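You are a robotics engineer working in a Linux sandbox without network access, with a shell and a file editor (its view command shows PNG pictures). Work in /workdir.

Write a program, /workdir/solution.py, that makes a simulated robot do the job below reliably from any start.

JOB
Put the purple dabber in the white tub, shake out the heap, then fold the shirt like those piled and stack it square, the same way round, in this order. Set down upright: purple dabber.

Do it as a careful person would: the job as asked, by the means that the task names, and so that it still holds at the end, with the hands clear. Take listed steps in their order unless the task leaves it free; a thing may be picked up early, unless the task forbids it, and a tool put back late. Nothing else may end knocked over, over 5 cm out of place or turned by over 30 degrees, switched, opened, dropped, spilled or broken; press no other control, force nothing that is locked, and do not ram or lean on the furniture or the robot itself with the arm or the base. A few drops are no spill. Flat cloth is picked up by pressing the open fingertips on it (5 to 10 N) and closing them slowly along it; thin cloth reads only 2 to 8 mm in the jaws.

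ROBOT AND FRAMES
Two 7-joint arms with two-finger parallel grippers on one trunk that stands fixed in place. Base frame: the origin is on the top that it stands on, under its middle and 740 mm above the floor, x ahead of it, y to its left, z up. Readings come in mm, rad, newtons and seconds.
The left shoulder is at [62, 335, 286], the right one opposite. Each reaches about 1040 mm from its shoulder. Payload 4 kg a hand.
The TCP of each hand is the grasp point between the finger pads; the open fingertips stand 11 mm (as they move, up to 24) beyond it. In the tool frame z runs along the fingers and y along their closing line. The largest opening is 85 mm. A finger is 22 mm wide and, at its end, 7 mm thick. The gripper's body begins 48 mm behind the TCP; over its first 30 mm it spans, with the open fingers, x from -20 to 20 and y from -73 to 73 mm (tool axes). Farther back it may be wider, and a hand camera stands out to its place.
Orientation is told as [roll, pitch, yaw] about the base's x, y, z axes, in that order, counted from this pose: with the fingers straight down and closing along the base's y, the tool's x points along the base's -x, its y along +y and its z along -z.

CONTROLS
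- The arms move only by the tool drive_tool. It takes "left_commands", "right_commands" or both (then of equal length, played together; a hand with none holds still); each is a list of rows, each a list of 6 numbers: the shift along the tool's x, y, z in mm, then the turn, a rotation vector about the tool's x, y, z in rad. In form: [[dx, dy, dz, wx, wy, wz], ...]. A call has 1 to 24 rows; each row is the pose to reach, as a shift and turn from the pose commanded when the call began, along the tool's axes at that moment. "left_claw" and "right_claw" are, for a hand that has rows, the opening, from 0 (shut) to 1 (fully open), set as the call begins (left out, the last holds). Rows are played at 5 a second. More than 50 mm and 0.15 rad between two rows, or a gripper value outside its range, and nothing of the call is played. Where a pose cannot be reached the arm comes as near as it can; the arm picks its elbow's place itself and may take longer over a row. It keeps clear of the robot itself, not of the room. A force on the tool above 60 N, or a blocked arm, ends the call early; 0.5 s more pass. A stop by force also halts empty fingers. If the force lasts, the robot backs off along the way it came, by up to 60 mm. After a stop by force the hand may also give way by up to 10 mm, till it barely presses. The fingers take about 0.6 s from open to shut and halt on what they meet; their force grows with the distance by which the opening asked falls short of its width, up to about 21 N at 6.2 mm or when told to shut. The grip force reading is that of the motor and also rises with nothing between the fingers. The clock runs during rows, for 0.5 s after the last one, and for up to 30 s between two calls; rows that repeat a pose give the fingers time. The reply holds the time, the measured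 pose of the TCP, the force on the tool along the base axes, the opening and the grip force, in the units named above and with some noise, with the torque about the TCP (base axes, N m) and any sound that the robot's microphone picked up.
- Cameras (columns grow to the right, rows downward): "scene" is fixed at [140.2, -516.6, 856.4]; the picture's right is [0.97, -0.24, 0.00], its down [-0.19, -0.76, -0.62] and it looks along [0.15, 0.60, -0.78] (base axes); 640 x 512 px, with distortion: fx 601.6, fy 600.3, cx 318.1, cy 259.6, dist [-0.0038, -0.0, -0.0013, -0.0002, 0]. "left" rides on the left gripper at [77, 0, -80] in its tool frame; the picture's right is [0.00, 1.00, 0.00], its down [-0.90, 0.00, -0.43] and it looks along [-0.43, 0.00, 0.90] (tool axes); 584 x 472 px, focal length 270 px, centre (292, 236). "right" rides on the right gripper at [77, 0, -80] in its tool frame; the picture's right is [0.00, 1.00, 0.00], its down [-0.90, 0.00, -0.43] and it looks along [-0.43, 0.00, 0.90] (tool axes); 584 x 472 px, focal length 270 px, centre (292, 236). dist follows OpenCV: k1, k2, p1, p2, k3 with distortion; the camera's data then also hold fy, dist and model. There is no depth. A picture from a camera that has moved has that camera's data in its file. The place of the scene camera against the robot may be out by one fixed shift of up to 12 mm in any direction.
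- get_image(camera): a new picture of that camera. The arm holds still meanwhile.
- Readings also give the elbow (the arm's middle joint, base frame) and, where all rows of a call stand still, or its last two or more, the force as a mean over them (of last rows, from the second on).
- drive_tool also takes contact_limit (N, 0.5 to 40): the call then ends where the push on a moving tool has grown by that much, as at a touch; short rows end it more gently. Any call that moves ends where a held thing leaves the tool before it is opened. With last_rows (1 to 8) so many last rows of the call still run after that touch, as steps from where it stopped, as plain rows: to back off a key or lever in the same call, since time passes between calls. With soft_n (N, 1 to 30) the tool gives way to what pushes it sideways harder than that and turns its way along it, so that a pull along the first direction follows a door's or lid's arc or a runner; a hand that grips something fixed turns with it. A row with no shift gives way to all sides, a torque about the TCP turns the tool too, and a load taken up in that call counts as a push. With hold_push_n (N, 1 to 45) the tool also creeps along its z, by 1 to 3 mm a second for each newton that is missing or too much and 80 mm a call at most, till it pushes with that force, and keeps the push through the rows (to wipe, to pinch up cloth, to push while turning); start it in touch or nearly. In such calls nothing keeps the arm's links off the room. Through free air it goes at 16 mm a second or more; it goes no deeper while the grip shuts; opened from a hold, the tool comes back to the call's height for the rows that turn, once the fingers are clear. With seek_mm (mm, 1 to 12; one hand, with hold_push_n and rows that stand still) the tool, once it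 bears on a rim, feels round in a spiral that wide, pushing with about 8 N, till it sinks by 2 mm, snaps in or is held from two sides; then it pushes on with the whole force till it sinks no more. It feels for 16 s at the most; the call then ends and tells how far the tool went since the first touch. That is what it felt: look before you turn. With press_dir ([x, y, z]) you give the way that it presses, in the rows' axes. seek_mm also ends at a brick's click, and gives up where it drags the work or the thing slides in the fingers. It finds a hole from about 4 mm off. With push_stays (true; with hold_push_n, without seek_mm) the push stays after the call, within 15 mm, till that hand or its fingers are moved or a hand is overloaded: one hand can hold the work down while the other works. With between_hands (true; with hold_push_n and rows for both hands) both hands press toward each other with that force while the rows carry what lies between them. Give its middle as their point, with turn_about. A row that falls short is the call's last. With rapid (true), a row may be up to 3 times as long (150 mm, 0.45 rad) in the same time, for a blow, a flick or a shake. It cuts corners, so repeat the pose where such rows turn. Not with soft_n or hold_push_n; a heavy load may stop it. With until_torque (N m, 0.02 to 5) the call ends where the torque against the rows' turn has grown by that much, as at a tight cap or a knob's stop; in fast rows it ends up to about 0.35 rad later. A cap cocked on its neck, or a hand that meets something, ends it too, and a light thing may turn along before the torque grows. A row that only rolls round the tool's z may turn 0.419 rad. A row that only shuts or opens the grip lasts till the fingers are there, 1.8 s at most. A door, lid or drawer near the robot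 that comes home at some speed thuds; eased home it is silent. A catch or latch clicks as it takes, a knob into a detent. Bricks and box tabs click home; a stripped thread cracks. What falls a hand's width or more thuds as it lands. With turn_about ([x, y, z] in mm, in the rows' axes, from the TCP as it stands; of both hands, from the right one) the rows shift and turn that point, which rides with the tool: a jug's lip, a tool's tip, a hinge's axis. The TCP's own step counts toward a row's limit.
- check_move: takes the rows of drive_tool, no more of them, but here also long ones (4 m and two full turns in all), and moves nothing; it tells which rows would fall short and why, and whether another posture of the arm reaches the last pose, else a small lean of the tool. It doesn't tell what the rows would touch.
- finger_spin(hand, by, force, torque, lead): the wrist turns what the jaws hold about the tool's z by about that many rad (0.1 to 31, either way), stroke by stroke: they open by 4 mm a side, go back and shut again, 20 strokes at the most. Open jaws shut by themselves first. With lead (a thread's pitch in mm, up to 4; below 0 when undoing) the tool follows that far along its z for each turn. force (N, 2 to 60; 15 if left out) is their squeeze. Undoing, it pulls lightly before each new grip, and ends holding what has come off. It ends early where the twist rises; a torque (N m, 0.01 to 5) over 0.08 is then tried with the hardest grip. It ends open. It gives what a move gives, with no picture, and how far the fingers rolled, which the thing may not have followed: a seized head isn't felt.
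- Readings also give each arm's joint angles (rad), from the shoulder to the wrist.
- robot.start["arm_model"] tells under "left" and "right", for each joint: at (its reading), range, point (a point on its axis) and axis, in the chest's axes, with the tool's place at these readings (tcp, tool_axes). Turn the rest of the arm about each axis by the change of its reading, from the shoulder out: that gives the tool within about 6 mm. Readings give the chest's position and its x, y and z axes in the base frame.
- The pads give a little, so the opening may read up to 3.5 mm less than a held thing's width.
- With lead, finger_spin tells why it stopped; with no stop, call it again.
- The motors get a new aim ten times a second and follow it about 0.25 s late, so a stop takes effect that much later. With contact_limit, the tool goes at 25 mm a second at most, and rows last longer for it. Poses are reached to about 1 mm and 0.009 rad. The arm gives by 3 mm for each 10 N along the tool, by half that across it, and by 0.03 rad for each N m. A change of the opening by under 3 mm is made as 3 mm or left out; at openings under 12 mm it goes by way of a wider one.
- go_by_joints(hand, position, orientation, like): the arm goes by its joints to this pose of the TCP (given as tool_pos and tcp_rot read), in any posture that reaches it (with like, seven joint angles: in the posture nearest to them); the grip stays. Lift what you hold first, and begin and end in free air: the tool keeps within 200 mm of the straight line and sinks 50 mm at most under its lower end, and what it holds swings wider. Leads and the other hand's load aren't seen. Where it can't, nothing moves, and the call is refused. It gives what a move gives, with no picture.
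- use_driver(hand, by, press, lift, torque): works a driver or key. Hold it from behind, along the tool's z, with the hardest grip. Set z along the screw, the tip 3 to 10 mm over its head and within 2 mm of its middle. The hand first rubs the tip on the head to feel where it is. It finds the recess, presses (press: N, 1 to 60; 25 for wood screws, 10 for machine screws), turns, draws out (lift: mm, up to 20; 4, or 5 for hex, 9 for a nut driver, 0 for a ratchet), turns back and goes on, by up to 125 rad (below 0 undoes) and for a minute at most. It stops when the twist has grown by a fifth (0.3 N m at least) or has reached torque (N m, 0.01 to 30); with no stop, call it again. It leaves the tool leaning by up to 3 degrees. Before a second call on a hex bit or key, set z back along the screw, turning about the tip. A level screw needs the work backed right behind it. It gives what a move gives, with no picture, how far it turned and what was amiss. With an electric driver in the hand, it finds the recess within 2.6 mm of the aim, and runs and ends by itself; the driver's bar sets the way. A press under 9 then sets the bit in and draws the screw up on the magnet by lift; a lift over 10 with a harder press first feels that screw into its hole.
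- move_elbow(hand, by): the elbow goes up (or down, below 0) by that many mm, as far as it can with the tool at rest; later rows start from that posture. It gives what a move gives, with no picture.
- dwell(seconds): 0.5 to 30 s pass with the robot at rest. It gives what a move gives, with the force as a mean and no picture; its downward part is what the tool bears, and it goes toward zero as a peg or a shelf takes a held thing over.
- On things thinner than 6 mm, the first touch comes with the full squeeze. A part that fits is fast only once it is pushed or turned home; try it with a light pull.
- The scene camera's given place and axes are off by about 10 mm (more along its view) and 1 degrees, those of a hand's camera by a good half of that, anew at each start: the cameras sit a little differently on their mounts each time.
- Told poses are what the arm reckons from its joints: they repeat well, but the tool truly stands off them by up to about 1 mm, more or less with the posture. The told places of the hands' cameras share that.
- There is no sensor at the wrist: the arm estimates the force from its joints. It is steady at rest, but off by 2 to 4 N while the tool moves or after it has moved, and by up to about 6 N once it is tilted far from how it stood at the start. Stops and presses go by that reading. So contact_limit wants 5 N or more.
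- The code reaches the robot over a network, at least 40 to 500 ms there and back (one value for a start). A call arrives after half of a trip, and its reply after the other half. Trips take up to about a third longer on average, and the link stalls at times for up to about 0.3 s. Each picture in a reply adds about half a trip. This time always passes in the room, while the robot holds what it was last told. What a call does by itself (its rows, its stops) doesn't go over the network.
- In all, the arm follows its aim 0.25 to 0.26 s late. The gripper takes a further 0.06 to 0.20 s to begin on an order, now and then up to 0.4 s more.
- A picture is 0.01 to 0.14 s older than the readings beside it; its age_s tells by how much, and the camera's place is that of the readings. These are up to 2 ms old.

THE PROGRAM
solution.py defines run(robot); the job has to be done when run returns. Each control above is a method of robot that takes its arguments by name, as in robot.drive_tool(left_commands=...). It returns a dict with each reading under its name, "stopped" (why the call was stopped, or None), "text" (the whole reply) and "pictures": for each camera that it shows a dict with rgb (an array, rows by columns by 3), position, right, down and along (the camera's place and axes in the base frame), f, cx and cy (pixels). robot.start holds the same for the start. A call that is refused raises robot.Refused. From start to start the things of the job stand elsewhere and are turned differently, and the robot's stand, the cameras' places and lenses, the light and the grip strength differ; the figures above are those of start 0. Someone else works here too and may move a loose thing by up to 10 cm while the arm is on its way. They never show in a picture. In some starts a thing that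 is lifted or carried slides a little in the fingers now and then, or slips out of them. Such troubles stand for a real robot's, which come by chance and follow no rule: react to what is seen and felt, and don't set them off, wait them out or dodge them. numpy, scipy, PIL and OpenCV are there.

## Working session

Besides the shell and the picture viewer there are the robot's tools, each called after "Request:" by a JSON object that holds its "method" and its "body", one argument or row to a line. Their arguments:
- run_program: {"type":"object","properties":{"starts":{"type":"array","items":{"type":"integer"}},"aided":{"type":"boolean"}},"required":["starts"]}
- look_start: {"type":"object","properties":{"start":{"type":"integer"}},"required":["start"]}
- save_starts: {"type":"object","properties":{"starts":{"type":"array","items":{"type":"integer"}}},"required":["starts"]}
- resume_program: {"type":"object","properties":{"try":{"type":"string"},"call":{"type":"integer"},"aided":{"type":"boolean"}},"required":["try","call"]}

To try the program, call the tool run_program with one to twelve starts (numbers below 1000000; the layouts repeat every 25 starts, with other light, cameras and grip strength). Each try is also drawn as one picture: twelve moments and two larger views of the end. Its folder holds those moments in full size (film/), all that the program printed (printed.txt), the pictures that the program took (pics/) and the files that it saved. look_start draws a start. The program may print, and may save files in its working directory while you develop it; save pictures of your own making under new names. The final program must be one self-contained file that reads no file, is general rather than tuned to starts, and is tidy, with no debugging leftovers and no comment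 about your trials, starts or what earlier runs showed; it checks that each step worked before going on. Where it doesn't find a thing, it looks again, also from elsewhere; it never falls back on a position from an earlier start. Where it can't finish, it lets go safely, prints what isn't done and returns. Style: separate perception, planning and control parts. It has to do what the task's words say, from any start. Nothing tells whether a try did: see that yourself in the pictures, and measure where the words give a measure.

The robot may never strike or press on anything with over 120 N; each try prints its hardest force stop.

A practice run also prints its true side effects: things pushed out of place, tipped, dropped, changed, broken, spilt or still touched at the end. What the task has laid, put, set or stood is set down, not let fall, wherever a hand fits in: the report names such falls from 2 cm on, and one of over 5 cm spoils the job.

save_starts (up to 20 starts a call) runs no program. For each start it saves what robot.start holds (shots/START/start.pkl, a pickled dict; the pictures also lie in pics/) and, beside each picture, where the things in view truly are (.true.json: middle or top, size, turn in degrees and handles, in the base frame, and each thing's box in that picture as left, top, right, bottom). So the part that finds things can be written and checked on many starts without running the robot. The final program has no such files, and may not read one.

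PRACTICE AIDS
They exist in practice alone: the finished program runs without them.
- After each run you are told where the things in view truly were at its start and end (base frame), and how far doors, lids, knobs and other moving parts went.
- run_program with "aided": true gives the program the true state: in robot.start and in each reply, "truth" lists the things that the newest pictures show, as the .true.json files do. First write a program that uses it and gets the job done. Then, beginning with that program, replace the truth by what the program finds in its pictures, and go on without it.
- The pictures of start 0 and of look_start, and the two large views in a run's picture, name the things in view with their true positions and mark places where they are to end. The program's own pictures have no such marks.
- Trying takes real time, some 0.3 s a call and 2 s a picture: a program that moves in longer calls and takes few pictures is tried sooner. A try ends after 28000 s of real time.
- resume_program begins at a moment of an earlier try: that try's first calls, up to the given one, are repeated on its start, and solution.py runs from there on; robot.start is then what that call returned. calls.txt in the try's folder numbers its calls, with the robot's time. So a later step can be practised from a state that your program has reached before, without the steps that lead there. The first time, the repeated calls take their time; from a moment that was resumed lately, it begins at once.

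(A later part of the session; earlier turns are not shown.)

```bash
cd /workdir && wc -l src/*.py dev/*.py solution.py && cat src/a_head.py src/b_see.py
```

```text
   191 src/a_head.py
   318 src/b_see.py
   329 src/c_plan.py
    99 src/d_act.py
   231 src/e_job.py
     9 dev/c1.py
    18 dev/c2.py
    16 dev/c3.py
    11 dev/c4.py
    35 dev/c5.py
    15 dev/cam.py
     8 dev/crop.py
     3 dev/dry.py
    15 dev/ds.py
    16 dev/e1.py
    14 dev/e10.py
    18 dev/e11.py
    20 dev/e12.py
    10 dev/e13.py
    12 dev/e14.py
     5 dev/e15.py
    24 dev/e16.py
    32 dev/e17.py
     6 dev/e2.py
    12 dev/e3.py
    17 dev/e4.py
    19 dev/e5.py
     9 dev/e6.py
    10 dev/e7.py
    16 dev/e8.py
    16 dev/e9.py
    24 dev/fake.py
    23 dev/hm.py
    15 dev/k1.py
    13 dev/k2.py
    14 dev/lay.py
    58 dev/lib0.py
   132 dev/lib1.py
    43 dev/log.py
    12 dev/m1.py
    15 dev/m2.py
    13 dev/montage.py
    33 dev/p1.py
    28 dev/p2.py
    29 dev/p3.py
    32 dev/room.py
    12 dev/show.py
    51 dev/sim.py
     9 dev/sv.py
    17 dev/t1.py
     9 dev/t2.py
    14 dev/t3.py
     8 dev/top.py
    22 dev/x1.py
    50 dev/x2.py
  1211 solution.py
  3441 total
"""Put the purple dabber in the tub, shake out the shirt, fold it and stack it on the pile.

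The file has four parts: geometry, perception, planning and control.
Lengths are in mm, angles in degrees, and places in the base frame.
"""
import itertools
from dataclasses import dataclass

import cv2
import numpy as np
from scipy import linalg, ndimage, spatial, stats
from scipy.spatial.transform import Rotation

HANDS = ("left", "right")


class Unfinished(Exception):
    """A step of the job cannot be done."""


# ----------------------------------------------------------------------------
# Geometry
# ----------------------------------------------------------------------------

SHOULDER = {"left": np.array([60.0, 330.0, 286.0]), "right": np.array([60.0, -330.0, 286.0])}
UPPER_ARM, FOREARM, WRIST_TO_TCP = 420.8, 314.4, 309.5
WRIST_REACH = (268.0, 712.0)
WRIST_BEND, WRIST_ROLL = 108.0, 163.0
FULL_OPENING, FINGER_WIDTH = 85.0, 22.0
CAMERA_IN_TOOL = np.array([79.0, 0.0, -79.0])
CAMERA_AXES = np.array([[0.0, 1.0, 0.0], [-0.9018, 0.0, -0.4321], [-0.4321, 0.0, 0.9018]])
TOOL_AT_ZERO = np.diag([-1.0, 1.0, -1.0])
# Spheres (centre, radius) that cover a hand, in the tool frame, and the camera mast.
HAND_SPHERES = np.array([
    [0, 0, 5, 22], [0, 30, -50, 32], [0, -30, -50, 32], [0, 0, -100, 44], [0, 0, -150, 46], [0, 0, -205, 48],
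    [0, 0, -260, 52], [0, 0, -310, 56], [80, 0, -85, 26], [58, 0, -165, 36], [-48, 0, -140, 24]], float)
MAST_SPHERES = np.array([[0, 0, 25, 52], [25, 0, 75, 32], [0, 0, 150, 30], [-25, 0, 250, 30], [-55, 0, 350, 30]], float)


def vec(*values):
    return np.array(values, float)


def unit(angle):
    return vec(np.cos(np.radians(angle)), np.sin(np.radians(angle)))


def bearing(v):
    v = np.asarray(v, float)
    return np.degrees(np.arctan2(v[..., 1], v[..., 0]))


def wrap(angle):
    return (angle + 180.0) % 360.0 - 180.0


def length(v):
    return np.linalg.norm(v, axis=-1)


def at_height(xy, z):
    xy = np.asarray(xy, float)[..., :2]
    return np.concatenate([xy, np.broadcast_to(z, xy.shape[:-1])[..., None]], -1)


def finger_reach(opening):
    """How far the fingertips stand beyond the TCP."""
    return np.sqrt(57.0 ** 2 - (0.4265 * opening) ** 2) - 33.0


@dataclass
class Frame:
    """A place and a heading on the table; local coordinates are (along, to the left)."""
    origin: np.ndarray
    heading: float

    @property
    def axes(self):
        return np.array([unit(self.heading), unit(self.heading + 90)])

    def world(self, local):
        return self.origin + np.asarray(local, float) @ self.axes

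    def local(self, xy):
        return (np.asarray(xy, float)[..., :2] - self.origin) @ self.axes.T


@dataclass
class Block:
    """A box that stands on the table; cut tells that it was seen only in part."""
    frame: Frame
    size: tuple
    top: float
    cut: bool = False

    @property
    def place(self):
        return self.frame.origin

    def distance(self, xy):
        """The distance from its outline, below zero inside."""
        out = np.abs(self.frame.local(xy)) - np.array(self.size) / 2
        return length(np.maximum(out, 0)) + np.minimum(out.max(-1), 0)


def pose(point, z, heading, lean=(0.0, 0.0)):
    """A hand pose [x, y, z, heading, lean x, lean y].

    x, y, z is the point between the ends of the shut fingers. The heading is the side
    that the camera is on; the jaws close across it. The lean is the way that the body
    of the hand is tipped from upright, and by how much. Rows of poses may be blended.
    """
    return vec(point[0], point[1], z, heading, lean[0], lean[1])


def tool_frames(poses):
    """TCP places and tool axes of an array of poses."""
    flat = np.reshape(poses, (-1, 6))
    tip = Rotation.from_rotvec(np.radians(np.c_[-flat[:, 5], flat[:, 4], np.zeros(len(flat))]))
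    turn = Rotation.from_rotvec(np.radians(flat[:, 3:4]) * vec(0, 0, 1))
    axes = (tip * turn).as_matrix() * vec(1, -1, -1)
    tcp = flat[:, :3] - axes[:, :, 2] * finger_reach(0.0)
    shape = np.shape(poses)[:-1]
    return tcp.reshape(*shape, 3), axes.reshape(*shape, 3, 3)


def pose_of(hand, tcp, axes):
    """The inverse of tool_frames, with the heading counted on from the arm's own direction."""
    up = -axes[:, 2]
    lean = unit(bearing(up)) * np.degrees(np.arccos(np.clip(up[2], -1, 1)))
    upright = Rotation.from_rotvec(np.radians([lean[1], -lean[0], 0])).apply(axes[:, 0])
    point = tcp + axes[:, 2] * finger_reach(0.0)
    arm = bearing(tcp + up * WRIST_TO_TCP - SHOULDER[hand])
    return pose(point, point[2], arm + wrap(bearing(upright) - arm), lean)


class Posture:
    """The elbow-up posture of one arm at each of an array of poses."""

    def __init__(self, hand, poses):
        self.hand = hand
        self.tcp, self.axes = tool_frames(poses)
        self.wrist = self.tcp - self.axes[..., 2] * WRIST_TO_TCP
        reach = self.wrist - SHOULDER[hand]
        self.span, self.swing = length(reach), bearing(reach)
        span = np.clip(self.span, 120, UPPER_ARM + FOREARM - 0.01)
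        self.pitch = np.arctan2(length(reach[..., :2]), reach[..., 2]) - np.arccos(
            (UPPER_ARM ** 2 + span ** 2 - FOREARM ** 2) / (2 * UPPER_ARM * span))
        self.fold = np.arccos((span ** 2 - UPPER_ARM ** 2 - FOREARM ** 2) / (2 * UPPER_ARM * FOREARM))
        out = reach[..., :2] / length(reach[..., :2])[..., None]
        self.elbow = SHOULDER[hand] + UPPER_ARM * at_height(out * np.sin(self.pitch)[..., None], np.cos(self.pitch))
        forearm = (self.wrist - self.elbow) / length(self.wrist - self.elbow)[..., None]
        self.bend = np.degrees(np.arccos(np.clip((forearm * self.axes[..., 2]).sum(-1), -1, 1)))
        self.roll = np.asarray(poses)[..., 3] - self.swing

    def spheres(self):
        """Centres and radii of spheres that cover the arm from the upper arm on."""
        shoulder, parts = SHOULDER[self.hand], np.linspace(0.15, 0.85, 5)[:, None]
        hand = self.tcp[..., None, :] + np.einsum("...ij,kj->...ki", self.axes, HAND_SPHERES[:, :3])
        fore = self.wrist[..., None, :] + parts * (self.elbow - self.wrist)[..., None, :]
        upper = self.elbow[..., None, :] + np.linspace(0, 0.85, 7)[:, None] * (shoulder - self.elbow)[..., None, :]
        return np.concatenate([hand, fore, upper], -2), np.r_[HAND_SPHERES[:, 3], [48.0] * 5, [54.0] * 7]

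    def joints(self):
        """The seven joint angles (rad) of a single pose."""
        swing = np.radians(self.swing)
        forearm = Rotation.from_euler("ZY", [swing, self.pitch + self.fold]).as_matrix()
        j5, j6, j7 = Rotation.from_matrix(forearm.T @ self.axes * vec(-1, -1, 1)).as_euler("ZYZ")
        side = 1 if self.hand == "left" else -1
        return [float(j) for j in (-side * swing, self.pitch, 0, self.fold, side * j5, j6, side * j7)]


def sphere_gap(a, b):
    (centres_a, radii_a), (centres_b, radii_b) = a, b
    squares = ((centres_a ** 2).sum(-1)[..., :, None] + (centres_b ** 2).sum(-1)[..., None, :]
               - 2 * centres_a @ np.swapaxes(centres_b, -1, -2))
    return (np.sqrt(np.maximum(squares, 0)) - radii_a[:, None] - radii_b).min((-1, -2))


def column(hand):
    """Spheres that cover the fixed part of an arm."""
    return at_height(np.tile(SHOULDER[hand], (6, 1)), np.linspace(30, 290, 6)), np.full(6, 52.0)


def body_gap(hand, centres, radii):
    """The room between the spheres of one arm and the fixed parts of the robot."""
    gap = sphere_gap((centres, radii), (MAST_SPHERES[:, :3], MAST_SPHERES[:, 3]))
    for other in HANDS:
        count = len(HAND_SPHERES) if other == hand else len(radii)
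        gap = np.minimum(gap, sphere_gap((centres[..., :count, :], radii[:count]), column(other)))
    return gap


# ----------------------------------------------------------------------------
# Perception
# ----------------------------------------------------------------------------

DABBER_WIDTH, DABBER_HEIGHT = 34.0, 50.0
DABBER_PROFILE = ((11, 17), (19, 17), (24, 7.5), (35, 7.5), (39, 11.5), (49, 11.5))
TUB_SIDE, TUB_HEIGHT, TUB_FLOOR = 115.0, 40.0, 4.0
PILE_HEIGHT, PILE_ROUNDING, TRAY_BORDER = 46.0, 12.0, 28.0
HEAP_HEIGHT, HEM_WIDTH, SHIRT_LENGTH = 115.0, 312.0, 440.0
CLEAR_ROWS = 280


def disc(radius):
    return cv2.getStructuringElement(cv2.MORPH_ELLIPSE, (2 * radius + 1, 2 * radius + 1))


def closed(mask, radius):
    return cv2.morphologyEx(mask.astype(np.uint8), cv2.MORPH_CLOSE, disc(radius)) > 0


def opened(mask, radius):
    return cv2.morphologyEx(mask.astype(np.uint8), cv2.MORPH_OPEN, disc(radius)) > 0


def largest(mask):
    """The largest patch of a mask, with its holes filled."""
    labels, count = ndimage.label(mask)
    return ndimage.binary_fill_holes(labels == 1 + np.argmax(np.bincount(labels.ravel())[1:])) if count else mask


def pixels_of(mask):
    return np.argwhere(mask)[:, ::-1].astype(float)


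def border_of(mask):
    contours, _ = cv2.findContours(mask.astype(np.uint8), cv2.RETR_EXTERNAL, cv2.CHAIN_APPROX_NONE)
    return max(contours, key=len)[:, 0].astype(float)


def camera_shift(picture):
    """How far a hand camera sits off its told place, along its own axes, from the edges of the open pads."""
    light = np.log(cv2.GaussianBlur(picture["rgb"][..., 0].astype(np.float32), (0, 0), 0.7) + 20)
    x, y, z = FINGER_WIDTH / 2, FULL_OPENING / 2, finger_reach(FULL_OPENING) - 1
    edges = [((x, y + 1, z), (x, y + 6, z), (0, 0, 1)), ((x - 2, y, z), (2 - x, y, z), (0, -1, 0)),
             ((-x, y, z - 3), (-x, y, z - 30), (0, -1, 0))]
    beside = np.array([np.vstack([np.linspace(a, b, 10) + step * vec(*out) for a, b, out in edges]) for step in (0.8, -0.8)])
    beside = (np.concatenate([beside, beside * vec(1, -1, 1)], 1) - CAMERA_IN_TOOL) @ CAMERA_AXES.T
    shift = np.zeros(3)
    for step, count in ((1.5, 14), (0.3, 6)):
        shifts = shift + step * (np.indices([2 * count + 1] * 3).reshape(3, -1).T - count)
        seen = beside - shifts[:, None, None]
        pixels = vec(picture["cx"], picture["cy"]) - 0.5 + picture["f"] * seen[..., :2] / seen[..., 2:]
        values = ndimage.map_coordinates(light, [pixels[..., 1], pixels[..., 0]], order=1)
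        contrast = np.clip(values[:, 0] - values[:, 1], -0.1, 0.6).mean(1)
        shift = shifts[contrast.argmax()]
    return shift if contrast.max() > 0.25 else None


class View:
    """A picture of a hand camera, with its colours sorted out."""

    def __init__(self, picture, shift, robot_parts):
        self.rgb = np.ascontiguousarray(picture["rgb"], np.uint8)
        self.axes = np.array([picture[name] for name in ("right", "down", "along")], float)
        self.place = np.array(picture["position"], float) + shift @ self.axes
        self.focus, self.middle = picture["f"], vec(picture["cx"], picture["cy"]) - 0.5
        self.clear = self.clear_of(robot_parts)
        red, green, blue = cv2.GaussianBlur(self.rgb.astype(np.float32), (0, 0), 0.8).transpose(2, 0, 1)
        # The lack of blue sets the yellow shirt off from the wood, and the wood from what is white or grey.
        tan = (green - blue) / np.minimum(1, (green + 5) / 180)
        warm = (red > green) & (green > blue + 28) & (green > 120) & (green < 245) & (red - green < 1.1 * (green - blue))
        tans = tan[warm] if warm.any() else vec(55)
        wood = np.percentile(tans[tans < np.percentile(tans, 25) + 30], 90)
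        self.yellow = (tan > wood + 17) & (red - green < 0.75 * (green - blue)) & (green > 40) & (red > green - 8)
        self.red = (red - green > 55) & (red - green > 1.15 * (green - blue)) & (red > blue + 50)
        self.purple = (blue > green + 22) & (red > green + 8)
        self.blue = (blue > red + 22) & (green > red + 12)
        self.wood = (tan > 0.48 * wood) & (red >= green - 8)
        self.white = (tan < 0.48 * wood) & (green > 90) & ~self.blue
        self.tan = np.where(self.blue, 0.85, np.clip(tan / wood, 0, 0.85))
        self.glare = green > 246

    def clear_of(self, robot_parts):
        """The pixels in which no part of the robot stands."""
        clear = np.ones(self.rgb.shape[:2], np.uint8)
        clear[CLEAR_ROWS:] = 0
        for centres, radii in robot_parts:
            for centre, radius in zip(centres, radii):
                depth = (centre - self.place) @ self.axes[2]
                if depth > radius:
                    cv2.circle(clear, [int(v) for v in self.project(centre)], int(self.focus * radius / depth), 0, -1)
        return clear > 0

    def project(self, points):
        seen = (points - self.place) @ self.axes.T
        return self.middle + self.focus * seen[..., :2] / np.maximum(seen[..., 2:], 1)

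    def on_plane(self, pixels, z):
        """The places at a given height that these pixels show."""
        rays = at_height((pixels - self.middle) / self.focus, 1.0) @ self.axes
        return self.place[:2] + rays[..., :2] * (z - self.place[2]) / np.minimum(rays[..., 2:], -0.05)

    def sample(self, mask, places, z):
        """What a mask holds at a grid of places at a given height."""
        pixels = self.project(at_height(places, z)).astype(np.float32)
        return cv2.remap(mask.astype(np.float32), pixels[..., 0], pixels[..., 1], cv2.INTER_LINEAR)

    def near(self, block, margin, z):
        """The pixels that show the surroundings of a block."""
        places = self.on_plane(np.indices(self.clear.shape).transpose(1, 2, 0)[..., ::-1], z)
        return block.distance(places) < margin

    def cuts(self, mask):
        """Whether a patch runs out of the picture or down to the fingers."""
        return bool(mask[:2].any() or mask[CLEAR_ROWS - 2:].any() or mask[:, :2].any() or mask[:, -2:].any())


def grid(x_range, y_range, step):
    return np.stack(np.meshgrid(np.arange(*x_range, step), np.arange(*y_range, step), indexing="ij"), -1).astype(float)


def find_table(views):
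    """The table top, as far as the views show it; it ends where the colour of the wood falls off."""
    places = grid((100, 900), (-1200, 1201), 4)
    seen = sum(view.sample(view.clear, places, 0) for view in views)
    tan = sum(view.sample(view.tan * view.clear, places, 0) for view in views) / np.maximum(seen, 0.01)
    tan[seen < 0.9] = np.nan

    def end(lines, stations):
        shown = np.isfinite(lines).sum(1) > 25
        profile, stations = np.nanpercentile(lines[shown], 65, axis=1), stations[shown]
        fall = profile[:-4] - profile[4:]
        return stations[np.argmax(ndimage.uniform_filter1d(fall, 3)) + 2] if fall.max() > 0.14 else stations[-1]

    x, y = places[:, 0, 0], places[0, :, 1]
    front = end(tan[x > 350][:, abs(y) < 380], x[x > 350])
    across = tan[x < front - 10].T
    left, right = end(across[y > 300], y[y > 300]), end(across[y < -300][::-1], y[y < -300][::-1])
    return Block(Frame(vec(0, (left + right) / 2), 0), (2 * front, left - right), 0)


def find_tub(view, around=None):
    """The white square with wood round it, as a block, or None."""
    step = 4 if around is None else 2
    area = ((100, 700), (-1100, 1100)) if around is None else [(v - 200, v + 200) for v in around]
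    places = grid(*area, step)
    white = view.sample((view.white | view.red) & view.clear, places, TUB_HEIGHT)
    wood = view.sample(view.wood & ~view.red & view.clear, places, TUB_HEIGHT)
    offsets = grid(*[(-96, 97)] * 2, step)
    best = (0.42, None)
    for heading in range(0, 90, 2 * step):
        out = Block(Frame(vec(0, 0), heading), (TUB_SIDE - 20, TUB_SIDE - 20), 0).distance(offsets) - 10
        inside, rim, ring = (np.float32(part / part.sum()) for part in (out < 0, abs(out + 5) < 5, abs(out - 6) < 6))
        score = (cv2.filter2D(white - 2 * wood, -1, (inside + rim) / 2) + cv2.filter2D(wood - white, -1, ring)) / 2
        at = np.unravel_index(score.argmax(), score.shape)
        if score[at] > best[0]:
            shown = view.sample(view.clear, places[at] + offsets, TUB_HEIGHT)[out < 0].mean()
            best = (score[at], Block(Frame(places[at], heading), (TUB_SIDE, TUB_SIDE), TUB_FLOOR + DABBER_HEIGHT, shown < 0.9))
    return best[1]


def find_in_tub(view, tub):
    """The place of the orange dabber that is in the tub already, or None."""
    patch = largest(opened(view.red & view.near(tub, 0, 30), 1))
    return view.on_plane(pixels_of(patch).mean(0), 33) if patch.sum() > 25 else None


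@dataclass
class Dabber:
    """Where the purple dabber's middle is, and for one that lies, the direction from its foot to its knob."""
    place: np.ndarray
    lying: float = None
    cut: bool = False

    def silhouette(self, view):
        """The pixels that its purple part would fill."""
        axis = vec(0, 0, 1) if self.lying is None else at_height(unit(self.lying), 0.0)
        middle = at_height(self.place, DABBER_HEIGHT / 2 if self.lying is None else DABBER_WIDTH / 2)
        circle = unit(np.arange(0, 360, 20)).T @ linalg.null_space(axis[None]).T
        rings = [view.project(middle + axis * (z - DABBER_HEIGHT / 2) + radius * circle) for z, radius in DABBER_PROFILE]
        mask = np.zeros(view.clear.shape, np.uint8)
        for pair in zip(rings, rings[1:]):
            cv2.fillConvexPoly(mask, cv2.convexHull(np.int32(16 * np.vstack(pair))), 1, shift=4)
        return mask > 0


def find_dabber(view):
    """The purple dabber, standing or lying as fits its patch best, or None."""
    patch = largest(opened(view.purple, 1))
    if patch.sum() < 25:
        return None
    seen = view.on_plane(pixels_of(patch).mean(0), DABBER_HEIGHT / 2)
    options = []
    for lying in (None, *range(0, 360, 10)):
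        shape = Dabber(seen, lying).silhouette(view)
        if shape.any():
            dabber = Dabber(2 * seen - view.on_plane(pixels_of(shape).mean(0), DABBER_HEIGHT / 2), lying)
            shape = dabber.silhouette(view)
            options.append(((shape & patch).sum() / (shape | patch).sum() + 0.04 * (lying is None), dabber))
    return max(options, key=lambda option: option[0])[1] if options else None


def find_pile(view):
    """The top shirt of the pile, as a block that heads from its collar to its fold, or None."""
    patch = largest(opened(view.blue & view.clear, 1))
    if patch.sum() < 400:
        return None
    middle, size, heading = cv2.minAreaRect(view.on_plane(border_of(patch), PILE_HEIGHT - 4).astype(np.float32))
    frame = Frame(vec(*middle), heading + 90 * (size[1] > size[0]))
    # The print lies nearer to the fold than to the collar.
    printed = pixels_of(patch & ~view.blue)
    if len(printed) and frame.local(view.on_plane(printed.mean(0), PILE_HEIGHT))[0] < 0:
        frame.heading += 180
    frame.heading = wrap(frame.heading)
    return Block(frame, (max(size) + PILE_ROUNDING, min(size) + PILE_ROUNDING), PILE_HEIGHT, view.cuts(patch))


@dataclass
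class Corner:
    place: np.ndarray
    outward: float
    angle: float


class Outline:
    """The edge of the shirt as seen from above: points 2 mm apart, anticlockwise."""

    def __init__(self, view, patch, z):
        points = ndimage.gaussian_filter1d(view.on_plane(border_of(patch), z), 1.0, axis=0, mode="wrap")
        self.area = cv2.contourArea(points.astype(np.float32), oriented=True)
        points = points[::1 if self.area > 0 else -1]
        points = np.vstack([points, points[:1]])
        run = np.r_[0, np.cumsum(length(np.diff(points, axis=0)))]
        self.points = np.stack([np.interp(np.arange(0, run[-1], 2.0), run, v) for v in points.T], -1)
        self.area, self.cut = abs(self.area), view.cuts(patch)
        self.place = (self.points.min(0) + self.points.max(0)) / 2
        roof = largest(opened(view.red & patch, 1))
        seen = roof.sum() * ((view.place[2] - z) / view.focus) ** 2
        self.roof = view.on_plane(pixels_of(roof).mean(0), z) if seen > 400 else None

    def corners(self, reach, bluntest):
        """The corners that point outward, judged over a given length of the edge to both sides."""
        count = int(reach / 2)
        before, after = self.points - np.roll(self.points, count, 0), np.roll(self.points, -count, 0) - self.points
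        turn = wrap(bearing(after) - bearing(before))
        peaks = (turn == ndimage.maximum_filter1d(turn, 2 * count + 1, mode="wrap")) & (turn > 180 - bluntest)
        return [Corner(self.points[k], bearing(before[k]) + turn[k] / 2 - 90, 180 - turn[k])
                for k in np.flatnonzero(peaks)]

    def sides(self, frame, stations):
        """The right and the left edge, across a frame, at given distances along it."""
        along, across = frame.local(self.points).T
        near = np.abs(along - np.clip(stations, along.min(), along.max())[:, None]) < 2.5
        return np.where(near, across, np.inf).min(1), np.where(near, across, -np.inf).max(1)

    def ends(self, frame, offsets):
        """The near and the far end, along a frame, at given distances to its left."""
        return self.sides(Frame(frame.origin, frame.heading - 90), -np.asarray(offsets, float))

    def block(self, top):
        middle, size, heading = cv2.minAreaRect(self.points.astype(np.float32))
        return Block(Frame(vec(*middle), heading), size, top)


def find_shirt(view, z):
    """The outline of the yellow shirt, taken to be at a given height, or None."""
    rough = largest(closed(opened(view.yellow, 1), 3))
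    if rough.sum() < 500:
        return None
    # Colour models made from this picture settle the edge where sun or shade hides the yellow.
    away, within = ndimage.distance_transform_edt(~rough), ndimage.distance_transform_edt(rough)
    labels = np.select([within > 3, rough | (view.glare & (away < 12)), away < 25],
                       [cv2.GC_FGD, cv2.GC_PR_FGD, cv2.GC_PR_BGD], cv2.GC_BGD).astype(np.uint8)
    window = ndimage.find_objects((away < 45).astype(int))[0]
    cv2.setRNGSeed(0)
    labels[window] = cv2.grabCut(view.rgb[window].copy(), labels[window].copy(), None, np.zeros((1, 65)),
                                 np.zeros((1, 65)), 3, cv2.GC_INIT_WITH_MASK)[0]
    return Outline(view, largest(opened(labels % 2 == 1, 1)), z)


def far_corners(outline):
    """Pairs of sharp corners, the farthest apart first."""
    corners = outline.corners(24, 122)
    if len(corners) < 2:
        corners = outline.corners(24, 170)
    return sorted(itertools.combinations(corners, 2), key=lambda pair: -length(pair[0].place - pair[1].place))


def hem_frame(a, b):
    """The frame in the middle between two corners, in their order round the outline, heading into the shirt."""
    return Frame((a.place + b.place) / 2, bearing(b.place - a.place) + 90)


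def find_hem(outline):
    """The edge that looks most like the hem: its two corners and how badly it fits, in mm."""
    edge = spatial.cKDTree(outline.points)
    best = (None, None, np.inf)
    for a, b in itertools.permutations(outline.corners(36, 140), 2):
        width, frame = length(b.place - a.place), hem_frame(a, b)
        shape = np.vstack([np.linspace((0, -width / 2), (0, width / 2), 12),
                           *[np.linspace((20, side), (200, side), 8) for side in (-HEM_WIDTH / 2, HEM_WIDTH / 2)]])
        beyond = -frame.local(outline.points)[:, 0].min()
        misfit = edge.query(frame.world(shape))[0].mean() + abs(width - HEM_WIDTH + 10) / 8 + max(0, beyond - 20) / 3
        if misfit < best[2]:
            best = (a, b, misfit)
    return best


def align(outline, frame, reach, weights=(0.5, 0.5), offset=0.0):
    """A frame at the hem whose axis runs along a blend of the right and the left edge, plus an offset."""
    for _ in range(2):
        stations = np.arange(40, reach, 10.0)
        slope, start = stats.theilslopes(vec(*weights) @ outline.sides(frame, stations) + offset, stations)[:2]
        frame = Frame(frame.world((0, start)), frame.heading + np.degrees(np.arctan(slope)))
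        frame.origin = frame.world((np.median(outline.ends(frame, np.arange(-70, 71, 10))[0]), 0))
    return frame
```

```bash
cd /workdir && cat src/c_plan.py src/d_act.py
```

```text
# ----------------------------------------------------------------------------
# Planning
# ----------------------------------------------------------------------------
# A station is a pair of poses, left and right. Its give says how far each pose may be changed
# to suit the arms: in x, y, z, heading, lean across the jaws and lean along the jaws.

FIXED = np.zeros(6)
PINCHING = vec(0, 0, 0, 6, 12, 2)
CARRYING = vec(0, 0, 0, 15, 15, 15)
TRAVELLING = vec(40, 40, 0, 30, 20, 20)
SMOOTHNESS = vec(30, 30, 30, 10, 7, 7)
TRAVEL_HEIGHT = 140.0
SIGHT_ANGLE = 10.5


def faults(stations, blocks):
    """For each station, how far the arms are out of reach, or too near anything, in several ways."""
    postures = [Posture(hand, stations[..., k, :]) for k, hand in enumerate(HANDS)]
    spheres = [posture.spheres() for posture in postures]
    excess = [-sphere_gap(*spheres)]
    for posture, (centres, radii) in zip(postures, spheres):
        body, size = centres[..., 1:len(HAND_SPHERES), :], radii[1:len(HAND_SPHERES)]
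        room = body[..., 2]
        for block in blocks:
            room = np.minimum(room, np.hypot(np.maximum(block.distance(body), 0), np.maximum(body[..., 2] - block.top, 0)))
        excess += [WRIST_REACH[0] - posture.span, posture.span - WRIST_REACH[1], 4 * (posture.bend - WRIST_BEND),
                   4 * (np.abs(posture.roll) - WRIST_ROLL), -body_gap(posture.hand, centres, radii), (size - room).max(-1)]
    return np.logaddexp(0, np.stack(excess, -1) / 3)


def settle(wish, give, blocks, chained=True):
    """Change wished stations, within their give, till they suit the arms. Returns them and their cost."""
    count = len(wish)
    turn = np.tile(np.eye(6), (count, 2, 1, 1))
    turn[..., 4:, 4:] = np.stack([np.moveaxis(unit(wish[..., 3] + side), 0, -1) for side in (0, 90)], -2)
    moves = np.zeros((count, 12, 2, 6))
    moves[:, :6, 0], moves[:, 6:, 1] = np.moveaxis(turn * np.broadcast_to(give, wish.shape)[..., None], 1, 0)
    change = linalg.block_diag(*(moves / SMOOTHNESS).reshape(count, 12, 12).transpose(0, 2, 1))
    steps = (change[12:] - change[:-12]) * chained
    stiffness = np.eye(12 * count) + steps.T @ steps
    nudges = 0.02 * np.concatenate([np.zeros((count, 1, 2, 6)), moves], 1)
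    x, best = np.zeros(12 * count), (np.inf, wish)
    for _ in range(16):
        stations = wish + np.einsum("nv,nvhp->nhp", x.reshape(count, 12), moves)
        found = faults(stations[:, None] + nudges, blocks)
        cost = x @ stiffness @ x + (found[:, 0] ** 2).sum()
        best = min(best, (cost, stations), key=lambda item: item[0])
        slopes = (found[:, 1:] - found[:, :1]) / 0.02
        step = linalg.solve(stiffness + linalg.block_diag(*(slopes @ slopes.transpose(0, 2, 1))),
                            stiffness @ x + np.einsum("nvf,nf->nv", slopes, found[:, 0]).ravel(), assume_a="pos")
        if np.abs(step).max() < 0.02:
            break
        x -= 0.7 * np.clip(step, -1, 1)
    return best[1], best[0]


def blend(points, spacing):
    """Rows between given ones, so that no column changes by more than its spacing; without the first row."""
    rows = []
    for a, b in zip(points[:-1], points[1:]):
        count = max(1, int(np.ceil((np.abs(b - a) / spacing).max())))
        rows += list(np.linspace(a, b, count + 1)[1:])
    return np.array(rows)


def lifted(station, z):
    """The station with both hands at least this high."""
    station = np.array(station)
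    station[..., 2] = np.maximum(station[..., 2], z)
    return station


def plan_travel(start, goal, blocks):
    """A way for both hands through free air."""
    way = blend([start, lifted(start, TRAVEL_HEIGHT), lifted(goal, TRAVEL_HEIGHT), goal], vec(70, 70, 150, 35, 15, 15))
    give = np.tile(TRAVELLING, (len(way), 2, 1))
    give[0], give[-2:] = FIXED, FIXED
    return settle(way, give, blocks)[0]


def resting_pose(hand, work, heading):
    """Where a hand waits while the other one is busy at a given place."""
    side = 1 if hand == "left" else -1
    place = vec(400, side * np.clip(side * work[1] + 380, -50, 750))
    arm = bearing(place - SHOULDER[hand][:2])
    return pose(place, 200, np.clip(heading, arm - 120, arm + 120))


def alone(hand, poses, now, work):
    """Stations with one hand at these poses and the other one out of its way."""
    k = HANDS.index(hand)
    stations = np.zeros(np.shape(poses)[:-1] + (2, 6))
    stations[..., k, :], stations[..., 1 - k, :] = poses, resting_pose(HANDS[1 - k], work, now[1 - k, 3])
    return stations


def turning_cost(stations, now):
    return (((stations[..., 3] - now[:, 3]) / 90) ** 2).sum(-1)


def plan_look(now, target, z, distance, headings):
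    """The hand and the station for a picture of a place from above, in the middle of what the fingers leave free."""
    sight = vec(-np.sin(np.radians(SIGHT_ANGLE)), 0, np.cos(np.radians(SIGHT_ANGLE)))
    options = []
    for hand in HANDS:
        toward = unit(bearing(SHOULDER[hand][:2] - target))
        choices = [(heading + turns, slant) for heading in headings for turns in (-360, 0, 360) for slant in range(0, 46, 5)]
        poses = np.array([pose((0, 0), 0, heading, slant * toward - SIGHT_ANGLE * unit(heading)) for heading, slant in choices])
        tcp, axes = tool_frames(poses)
        poses[:, :3] = at_height(target, z) - tcp - axes @ (CAMERA_IN_TOOL + distance * sight)
        stations = alone(hand, poses, now, target)
        costs = ((faults(stations, []) ** 2).sum(-1) + (np.array(choices)[:, 1] / 8) ** 2 + turning_cost(stations, now))
        options.append((costs.min(), hand, stations[costs.argmin()]))
    return min(options, key=lambda option: option[0])[1:]


@dataclass
class Pinch:
    """A place on the cloth and the direction in which the jaws close on it."""
    place: np.ndarray
    jaws: float


def bar(middle, z, facing, span, lean=0.0):
    """Two hands that hold an edge of cloth between them, as [x, y, z, facing, span, lean].

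    The facing is across the edge. The lean tips the bodies of both hands that way.
    """
    return vec(middle[0], middle[1], z, facing, span, lean)


def bar_between(port, starboard, z=0.0):
    """The bar between two pinches, with the first on the left of its facing."""
    line = port.place - starboard.place
    return bar((port.place + starboard.place) / 2, z, bearing(line) - 90, length(line))


@dataclass
class Hold:
    """Whether the left hand is on the left of a bar's facing (1) or on its right (-1), and how the hands are turned."""
    side: int
    turns: np.ndarray

    def line(self, facing):
        """The direction from the right hand to the left one; it is never that of crossed arms, -90."""
        return 90 + wrap(facing + 90 * self.side - 90)

    def stations(self, bars):
        """Stations along a row of bars, from the first one on."""
        bars = np.array(bars)
        bars[:, 3] = self.line(bars[:, 3])
        bars = np.vstack([bars[:1], *([blend(bars, vec(70, 70, 90, 20, 120, 20))] if len(bars) > 1 else [])])
        return np.array([[pose((x, y) + end * span / 2 * unit(line), z, line + turn, lean * unit(line - 90 * self.side))
                          for end, turn in zip((1, -1), self.turns)] for x, y, z, line, span, lean in bars])


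def plan_hold(now, port, starboard, bars, blocks):
    """The best way for the two hands to take two pinches and follow the bars: hold, first station and cost."""
    bars = [bar_between(port, starboard), *bars]
    options = []
    for side in (1, -1):
        line = Hold(side, np.zeros(2)).line(bars[0][3])
        first = vec(*[wrap(pinch.jaws + 90 - line) for pinch in (port, starboard)[::side]])
        for extra in itertools.product((-360, -180, 0, 180), repeat=2):
            hold = Hold(side, first + extra)
            wish = np.array([hold.stations([b])[0] for b in bars])
            rolls = np.abs([Posture(hand, wish[:, k]).roll for k, hand in enumerate(HANDS)])
            if rolls[:, 0].max() < WRIST_ROLL + 15 and rolls.max() < WRIST_ROLL + 70:
                give = np.array([PINCHING] + [CARRYING] * (len(bars) - 1))[:, None]
                stations, cost = settle(wish, give, blocks, chained=False)
                options.append((hold, stations[0], cost + 0.3 * turning_cost(wish[0], now)))
    return min(options, key=lambda option: option[2], default=(None, None, np.inf))


def plan_carry(now, hold, bars, blocks):
    """Stations from the present one, which is at the first bar, along the other bars."""
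    wish = hold.stations(bars)
    wish[..., 3:] += (now - wish[0])[:, 3:] * (0.7 ** np.arange(len(wish)))[:, None, None]
    give = np.tile(CARRYING, (len(wish), 2, 1))
    give[0] = FIXED
    return settle(wish, give, blocks)[0][1:]


def standing_on(station, z, opening):
    """The station at which the lowest edges of the fingertips, at this opening, are at a given height."""
    station = np.array(station)
    lean = np.radians(station[:, 4:])
    across = np.abs((lean * unit(station[:, 3]).T).sum(-1))
    drawn_in = finger_reach(0.0) - finger_reach(opening)
    station[:, :2] -= drawn_in * lean
    station[:, 2] = z + FINGER_WIDTH / 2 * np.sin(across) - drawn_in * np.cos(length(lean))
    return station


# The dabber

KNOB_GRIP_HEIGHT = 25.0


def plan_dabber_grip(now, dabber, goal, jaws, blocks):
    """The hand that moves a standing dabber, its heading at both ends and its lean across the jaws."""
    options = []
    for hand in HANDS:
        choices = np.array(list(itertools.product(range(-270, 271, 15), jaws + 90 + np.arange(-540, 541, 180),
                                                  (0, -10, 10, -20, 20, -30, 30))), float)
        cost = (choices[:, 2] / 10) ** 2 + ((choices[:, 1] - choices[:, 0]) / 90) ** 2
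        cost += ((choices[:, 0] - now[HANDS.index(hand), 3]) / 90) ** 2
        for part, z in ((0, KNOB_GRIP_HEIGHT), (0, TRAVEL_HEIGHT), (0.5, 60), (1, TRAVEL_HEIGHT)):
            place, headings = dabber.place + part * (goal - dabber.place), choices[:, :2] @ (1 - part, part)
            poses = np.c_[np.tile(at_height(place, z), (len(choices), 1)), headings, choices[:, 2:] * unit(headings).T]
            cost += (faults(alone(hand, poses, now, place), blocks) ** 2).sum(-1)
        options.append((cost.min(), hand, *choices[cost.argmin()]))
    return min(options)[1:]


def plan_low_way(start, goal, blocks):
    """Places from start to goal, and how high a thing carried along them has to be lifted."""
    places = np.linspace(start, goal, int(length(goal - start) / 35) + 2)
    tops = [np.where(block.distance(places) < 55, block.top, 0) for block in blocks]
    return places, ndimage.maximum_filter1d(np.max(tops, 0), 3) + 14


# The shirt

HANG_HEIGHT, SLEEVE_SPAN, HEM_INSET = 500.0, 455.0, 20.0
FOLD_LINE, PACKET_TOP = 90.0, 20.0
# Outlines that must lie on the free table, from the hem toward the collar.
SHORT_LAY = [(a, t) for a in np.linspace(-20, 330, 9) for t in (-175, -90, 0, 90, 175)]
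FLAT_LAY = ([(a, t) for a in np.linspace(0, 400, 11) for t in (-160, -80, 0, 80, 160)]
            + [(a, t) for a in (260, 320, 380) for t in (-200, 200)] + [(435, t) for t in (-70, 0, 70)])


def free_places(table, tub, tray, footprint, headings, worked, count):
    """Frames at which a footprint lies clear of everything and the worked places are in easy reach, with their costs."""
    places = grid((-200, 900), (-1300, 1300), 10)
    room = np.minimum.reduce([tub.distance(places) - 15, tray.distance(places) + 12, 10 - table.distance(places),
                              length(places) - 70, places[..., 0] - 30,
                              *[length(places - SHOULDER[hand][:2]) - 70 for hand in HANDS]])
    origins = grid((100, 620), (-700, 701), 10).reshape(-1, 2)
    options = []
    for heading in headings:
        axes = Frame(vec(0, 0), heading).axes
        covered = (origins[:, None] + np.array(footprint) @ axes - places[0, 0]) / 10
        clear = ndimage.map_coordinates(room, [covered[..., 0], covered[..., 1]], order=1, mode="nearest").min(1)
        hands = origins[:, None] + np.array(worked) @ axes
        far = np.maximum(*[length(hands - SHOULDER[hand][:2]) for hand in HANDS])
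        cost = (np.maximum(0, 35 - clear) / 7) ** 2 + ((np.maximum(0, far - 560) / 70) ** 2).sum(1)
        options.append((cost.min(), Frame(origins[cost.argmin()], heading)))
    return sorted(options, key=lambda option: option[0])[:count]


def corner_pinch(corner, inset, turn):
    return Pinch(corner.place - inset * unit(corner.outward), corner.outward + turn)


def short_lay(place, span):
    """Bars that hang a shirt by two corners over a place and lay its lower part out behind them."""
    narrow = min(span, 300)
    return [bar(place.world((a, 0)), z, place.heading, width, lean) for a, z, width, lean in (
        (0, HANG_HEIGHT - 20, span, 0), (0, 390, span, 0), (110, 250, span, 0), (235, 140, (span + narrow) / 2, 0),
        (285, 55, narrow, 10))]


def plan_corner_hang(now, pinches, table, tub, tray):
    """Take the shirt by two corners: the hold, the first station, the bars up to the hang, and the place for the lay."""
    pinches = sorted(pinches, key=lambda pinch: pinch.place[1])
    start = bar_between(*pinches)
    options = []
    for cost, place in free_places(table, tub, tray, SHORT_LAY, range(75, 286, 15), [(0, 0), (285, 0)], 6):
        lay = short_lay(place, max(start[4], 380))
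        way = [bar(start[:2], 130, start[3], start[4] + 20),
               bar((2 * start[:2] + place.origin) / 3, HANG_HEIGHT - 40, start[3], max(start[4], 300)), lay[0]]
        hold, station, strain = plan_hold(now, *pinches, way[1:] + lay[-2:], [tub, tray])
        options.append((cost + strain / 3, hold, station, [start, *way], place))
    return min(options, key=lambda option: option[0])


def flat_lay(place, span, facing):
    """Bars that hang a shirt by its hem and lay it out flat from the collar on."""
    forward = np.cos(np.radians(facing - place.heading - 180))
    return [bar(place.world((a, 0)), z, facing, span, lean * forward) for a, z, lean in (
        (412, HANG_HEIGHT + 20, 0), (412, 420, 0), (272, 235, 0), (142, 105, 15), (22, 25, 30))]


def half_line_pinches(strip, along, sides):
    return [Pinch(strip.world((along, across)), strip.heading) for across in (sides[0] + 18, sides[1] - 18)]


def stack_bars(start, pile, packet_length):
    """Bars that lift a strip at its half line, so that it hangs folded, and bars that lay it on the pile."""
    middle, facing, span = start[:2], start[3], start[4] + 2
    clear = pile.top + packet_length + 35
    lift = [bar(middle - back * unit(facing), z, facing, span) for back, z in ((10, 25), (packet_length - 30, packet_length - 15),
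                                                                              (packet_length - 30, clear))]
    end = packet_length / 2 - 5
    lay = [bar(pile.frame.world((end - back, 0)), pile.top + z, pile.frame.heading, span, lean) for back, z, lean in (
        (packet_length + 5, packet_length + 35, 0), (packet_length + 5, packet_length - 5, 0), (120, 125, 12), (40, 50, 28),
        (0, PACKET_TOP, 30))]
    return lift, lay


def plan_hem_hang(now, pinches, turn_over, table, tub, tray, pile):
    """Take the shirt by its hem: the hold, the first station, the bars up to the hang, and the bars of the lay.

    The shirt is laid across the robot's front, where the hands can turn it to suit the pile without crossing.
    """
    start = bar_between(*pinches)
    span = min(start[4], HEM_WIDTH - 2 * HEM_INSET + 3)
    headings = [side + turn for side in (-90, 90) for turn in range(-30, 31, 10)]
    options = []
    for cost, place in free_places(table, tub, tray, FLAT_LAY, headings, [(20, 0), (200, 0), (410, 0)], 8):
        lay = flat_lay(place, HEM_WIDTH - 2 * HEM_INSET + 3, place.heading + (0 if turn_over else 180))
        way = [bar(start[:2] - 30 * unit(start[3]), 60, start[3], span),
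               bar(start[:2] - 170 * unit(start[3]), HANG_HEIGHT, start[3], lay[0][4]), lay[0]]
        hold, station, strain = plan_hold(now, *pinches, way[1:] + lay[-1:], [tub, tray])
        later = half_line_pinches(place, 200, (-FOLD_LINE, FOLD_LINE))
        lift, stack = stack_bars(bar_between(*later), pile, pile.size[0])
        strain += plan_hold(now, *later, lift[-1:] + stack[-1:], [tub, tray])[2]
        options.append((cost + strain / 3, hold, station, [start, *way], lay))
    return min(options, key=lambda option: option[0])


def fold_under_bars(start):
    """Bars that peel a fold line up, till the side and its sleeve hang free, and lay it back with them underneath."""
    middle, facing, span = start[:2], start[3], start[4] + 3
    return [bar(middle + out * unit(facing), z, facing, span, lean) for out, z, lean in (
        (-10, 25, 0), (-163, 175, 0), (-110, 115, 5), (-30, 45, 20), (10, 14, 25))]


# ----------------------------------------------------------------------------
# Control
# ----------------------------------------------------------------------------

class Interrupted(Exception):
    """A move did not go as planned; the step has to be looked at again."""


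class Rig:
    """The two arms and their cameras."""

    def __init__(self, robot):
        self.robot, self.readings = robot, robot.start
        self.now = self.measured()
        self.shifts = {}
        self.blocks = []

    def measured(self):
        frames = [(vec(*self.readings[hand + "_tool_pos"]),
                   Rotation.from_euler("xyz", self.readings[hand + "_tcp_rot"]).as_matrix() @ TOOL_AT_ZERO) for hand in HANDS]
        return np.array([pose_of(hand, *frame) for hand, frame in zip(HANDS, frames)])

    def widths(self):
        return vec(*[self.readings[hand + "_grip_width"] for hand in HANDS])

    def swing_to(self, hand, goal):
        """Bring one arm by its joints to a pose, with the elbow up."""
        posture = Posture(hand, goal)
        self.readings = self.robot.go_by_joints(
            hand=hand, position=posture.tcp.tolist(), like=posture.joints(),
            orientation=Rotation.from_matrix(posture.axes @ TOOL_AT_ZERO).as_euler("xyz").tolist())
        self.now = self.measured()

    def rows_to(self, stations, step):
        """Stations at the spacing of the robot's rows."""
        rows, stations = [], np.concatenate([self.now[None], stations])
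        for a, b in zip(stations[:-1], stations[1:]):
            turn = np.radians(np.abs(b[:, 3] - a[:, 3]) + length(b[:, 4:] - a[:, 4:]))
            count = max(1, np.ceil(length(b[:, :3] - a[:, :3]).max() / step), np.ceil(turn.max() / 0.135))
            rows += list(np.linspace(a, b, int(count) + 1)[1:])
        return np.array(rows)

    def drive(self, stations, opening=None, step=45.0, **options):
        """Move both hands through stations. With a contact limit, returns whether they met something."""
        rows = self.rows_to(stations, step)
        if opening is not None:
            options.update({hand + "_claw": float(width / FULL_OPENING)
                            for hand, width in zip(HANDS, np.broadcast_to(opening, 2))})
        for first in range(0, len(rows), 24):
            (places, axes), (place, frame) = tool_frames(rows[first:first + 24]), tool_frames(self.now)
            for k, hand in enumerate(HANDS):
                turns = Rotation.from_matrix(frame[k].T @ axes[:, k]).as_rotvec()
                options[hand + "_commands"] = np.c_[(places[:, k] - place[k]) @ frame[k], turns].tolist()
            self.readings = self.robot.drive_tool(**options)
            self.now, stopped = rows[first:first + 24][-1], self.readings["stopped"]
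            short = "out of reach" in self.readings["text"] or length(self.measured()[:, :3] - self.now[:, :3]).max() > 15
            if stopped or short:
                self.now = self.measured()
                if stopped and "contact_limit" in options and "left the tool" not in stopped:
                    return True
                raise Interrupted(stopped or "an arm fell short of its pose")
        return False

    def set_jaws(self, opening):
        self.drive([self.now], opening)

    def travel(self, goal, opening=None):
        self.drive(plan_travel(self.now, goal, self.blocks), opening)

    def picture(self, hand):
        picture = self.robot.get_image(camera=hand)["pictures"][hand]
        if self.shifts.get(hand) is None and self.widths()[HANDS.index(hand)] > FULL_OPENING - 1:
            self.shifts[hand] = camera_shift(picture)
        other = 1 - HANDS.index(hand)
        parts = [*map(column, HANDS), (MAST_SPHERES[:, :3], MAST_SPHERES[:, 3]), Posture(HANDS[other], self.now[other]).spheres()]
        return View(picture, np.zeros(3) if self.shifts.get(hand) is None else self.shifts[hand], parts)

    def look(self, target, z, distance, headings):
        """A view of a place from above, with empty hands."""
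        hand, station = plan_look(self.now, target, z, distance, headings)
        self.travel(station, FULL_OPENING)
        return self.picture(hand)

    def pinch(self, station, opening, z):
        """Press the open fingertips of both hands on the cloth and shut them."""
        self.travel(standing_on(station, z + 90, opening), opening)
        self.drive([standing_on(station, z + height, opening) for height in (15, 0)])
        self.set_jaws(0)
        if self.widths().min() < 0.6:
            raise Interrupted("a pinch took no cloth")

    def carry(self, hold, bars, **options):
        return self.drive(plan_carry(self.now, hold, bars, self.blocks), **options)

    def let_go(self, opening):
        self.set_jaws(opening)
        self.drive([lifted(self.now, self.now[:, 2] + 70)])
```

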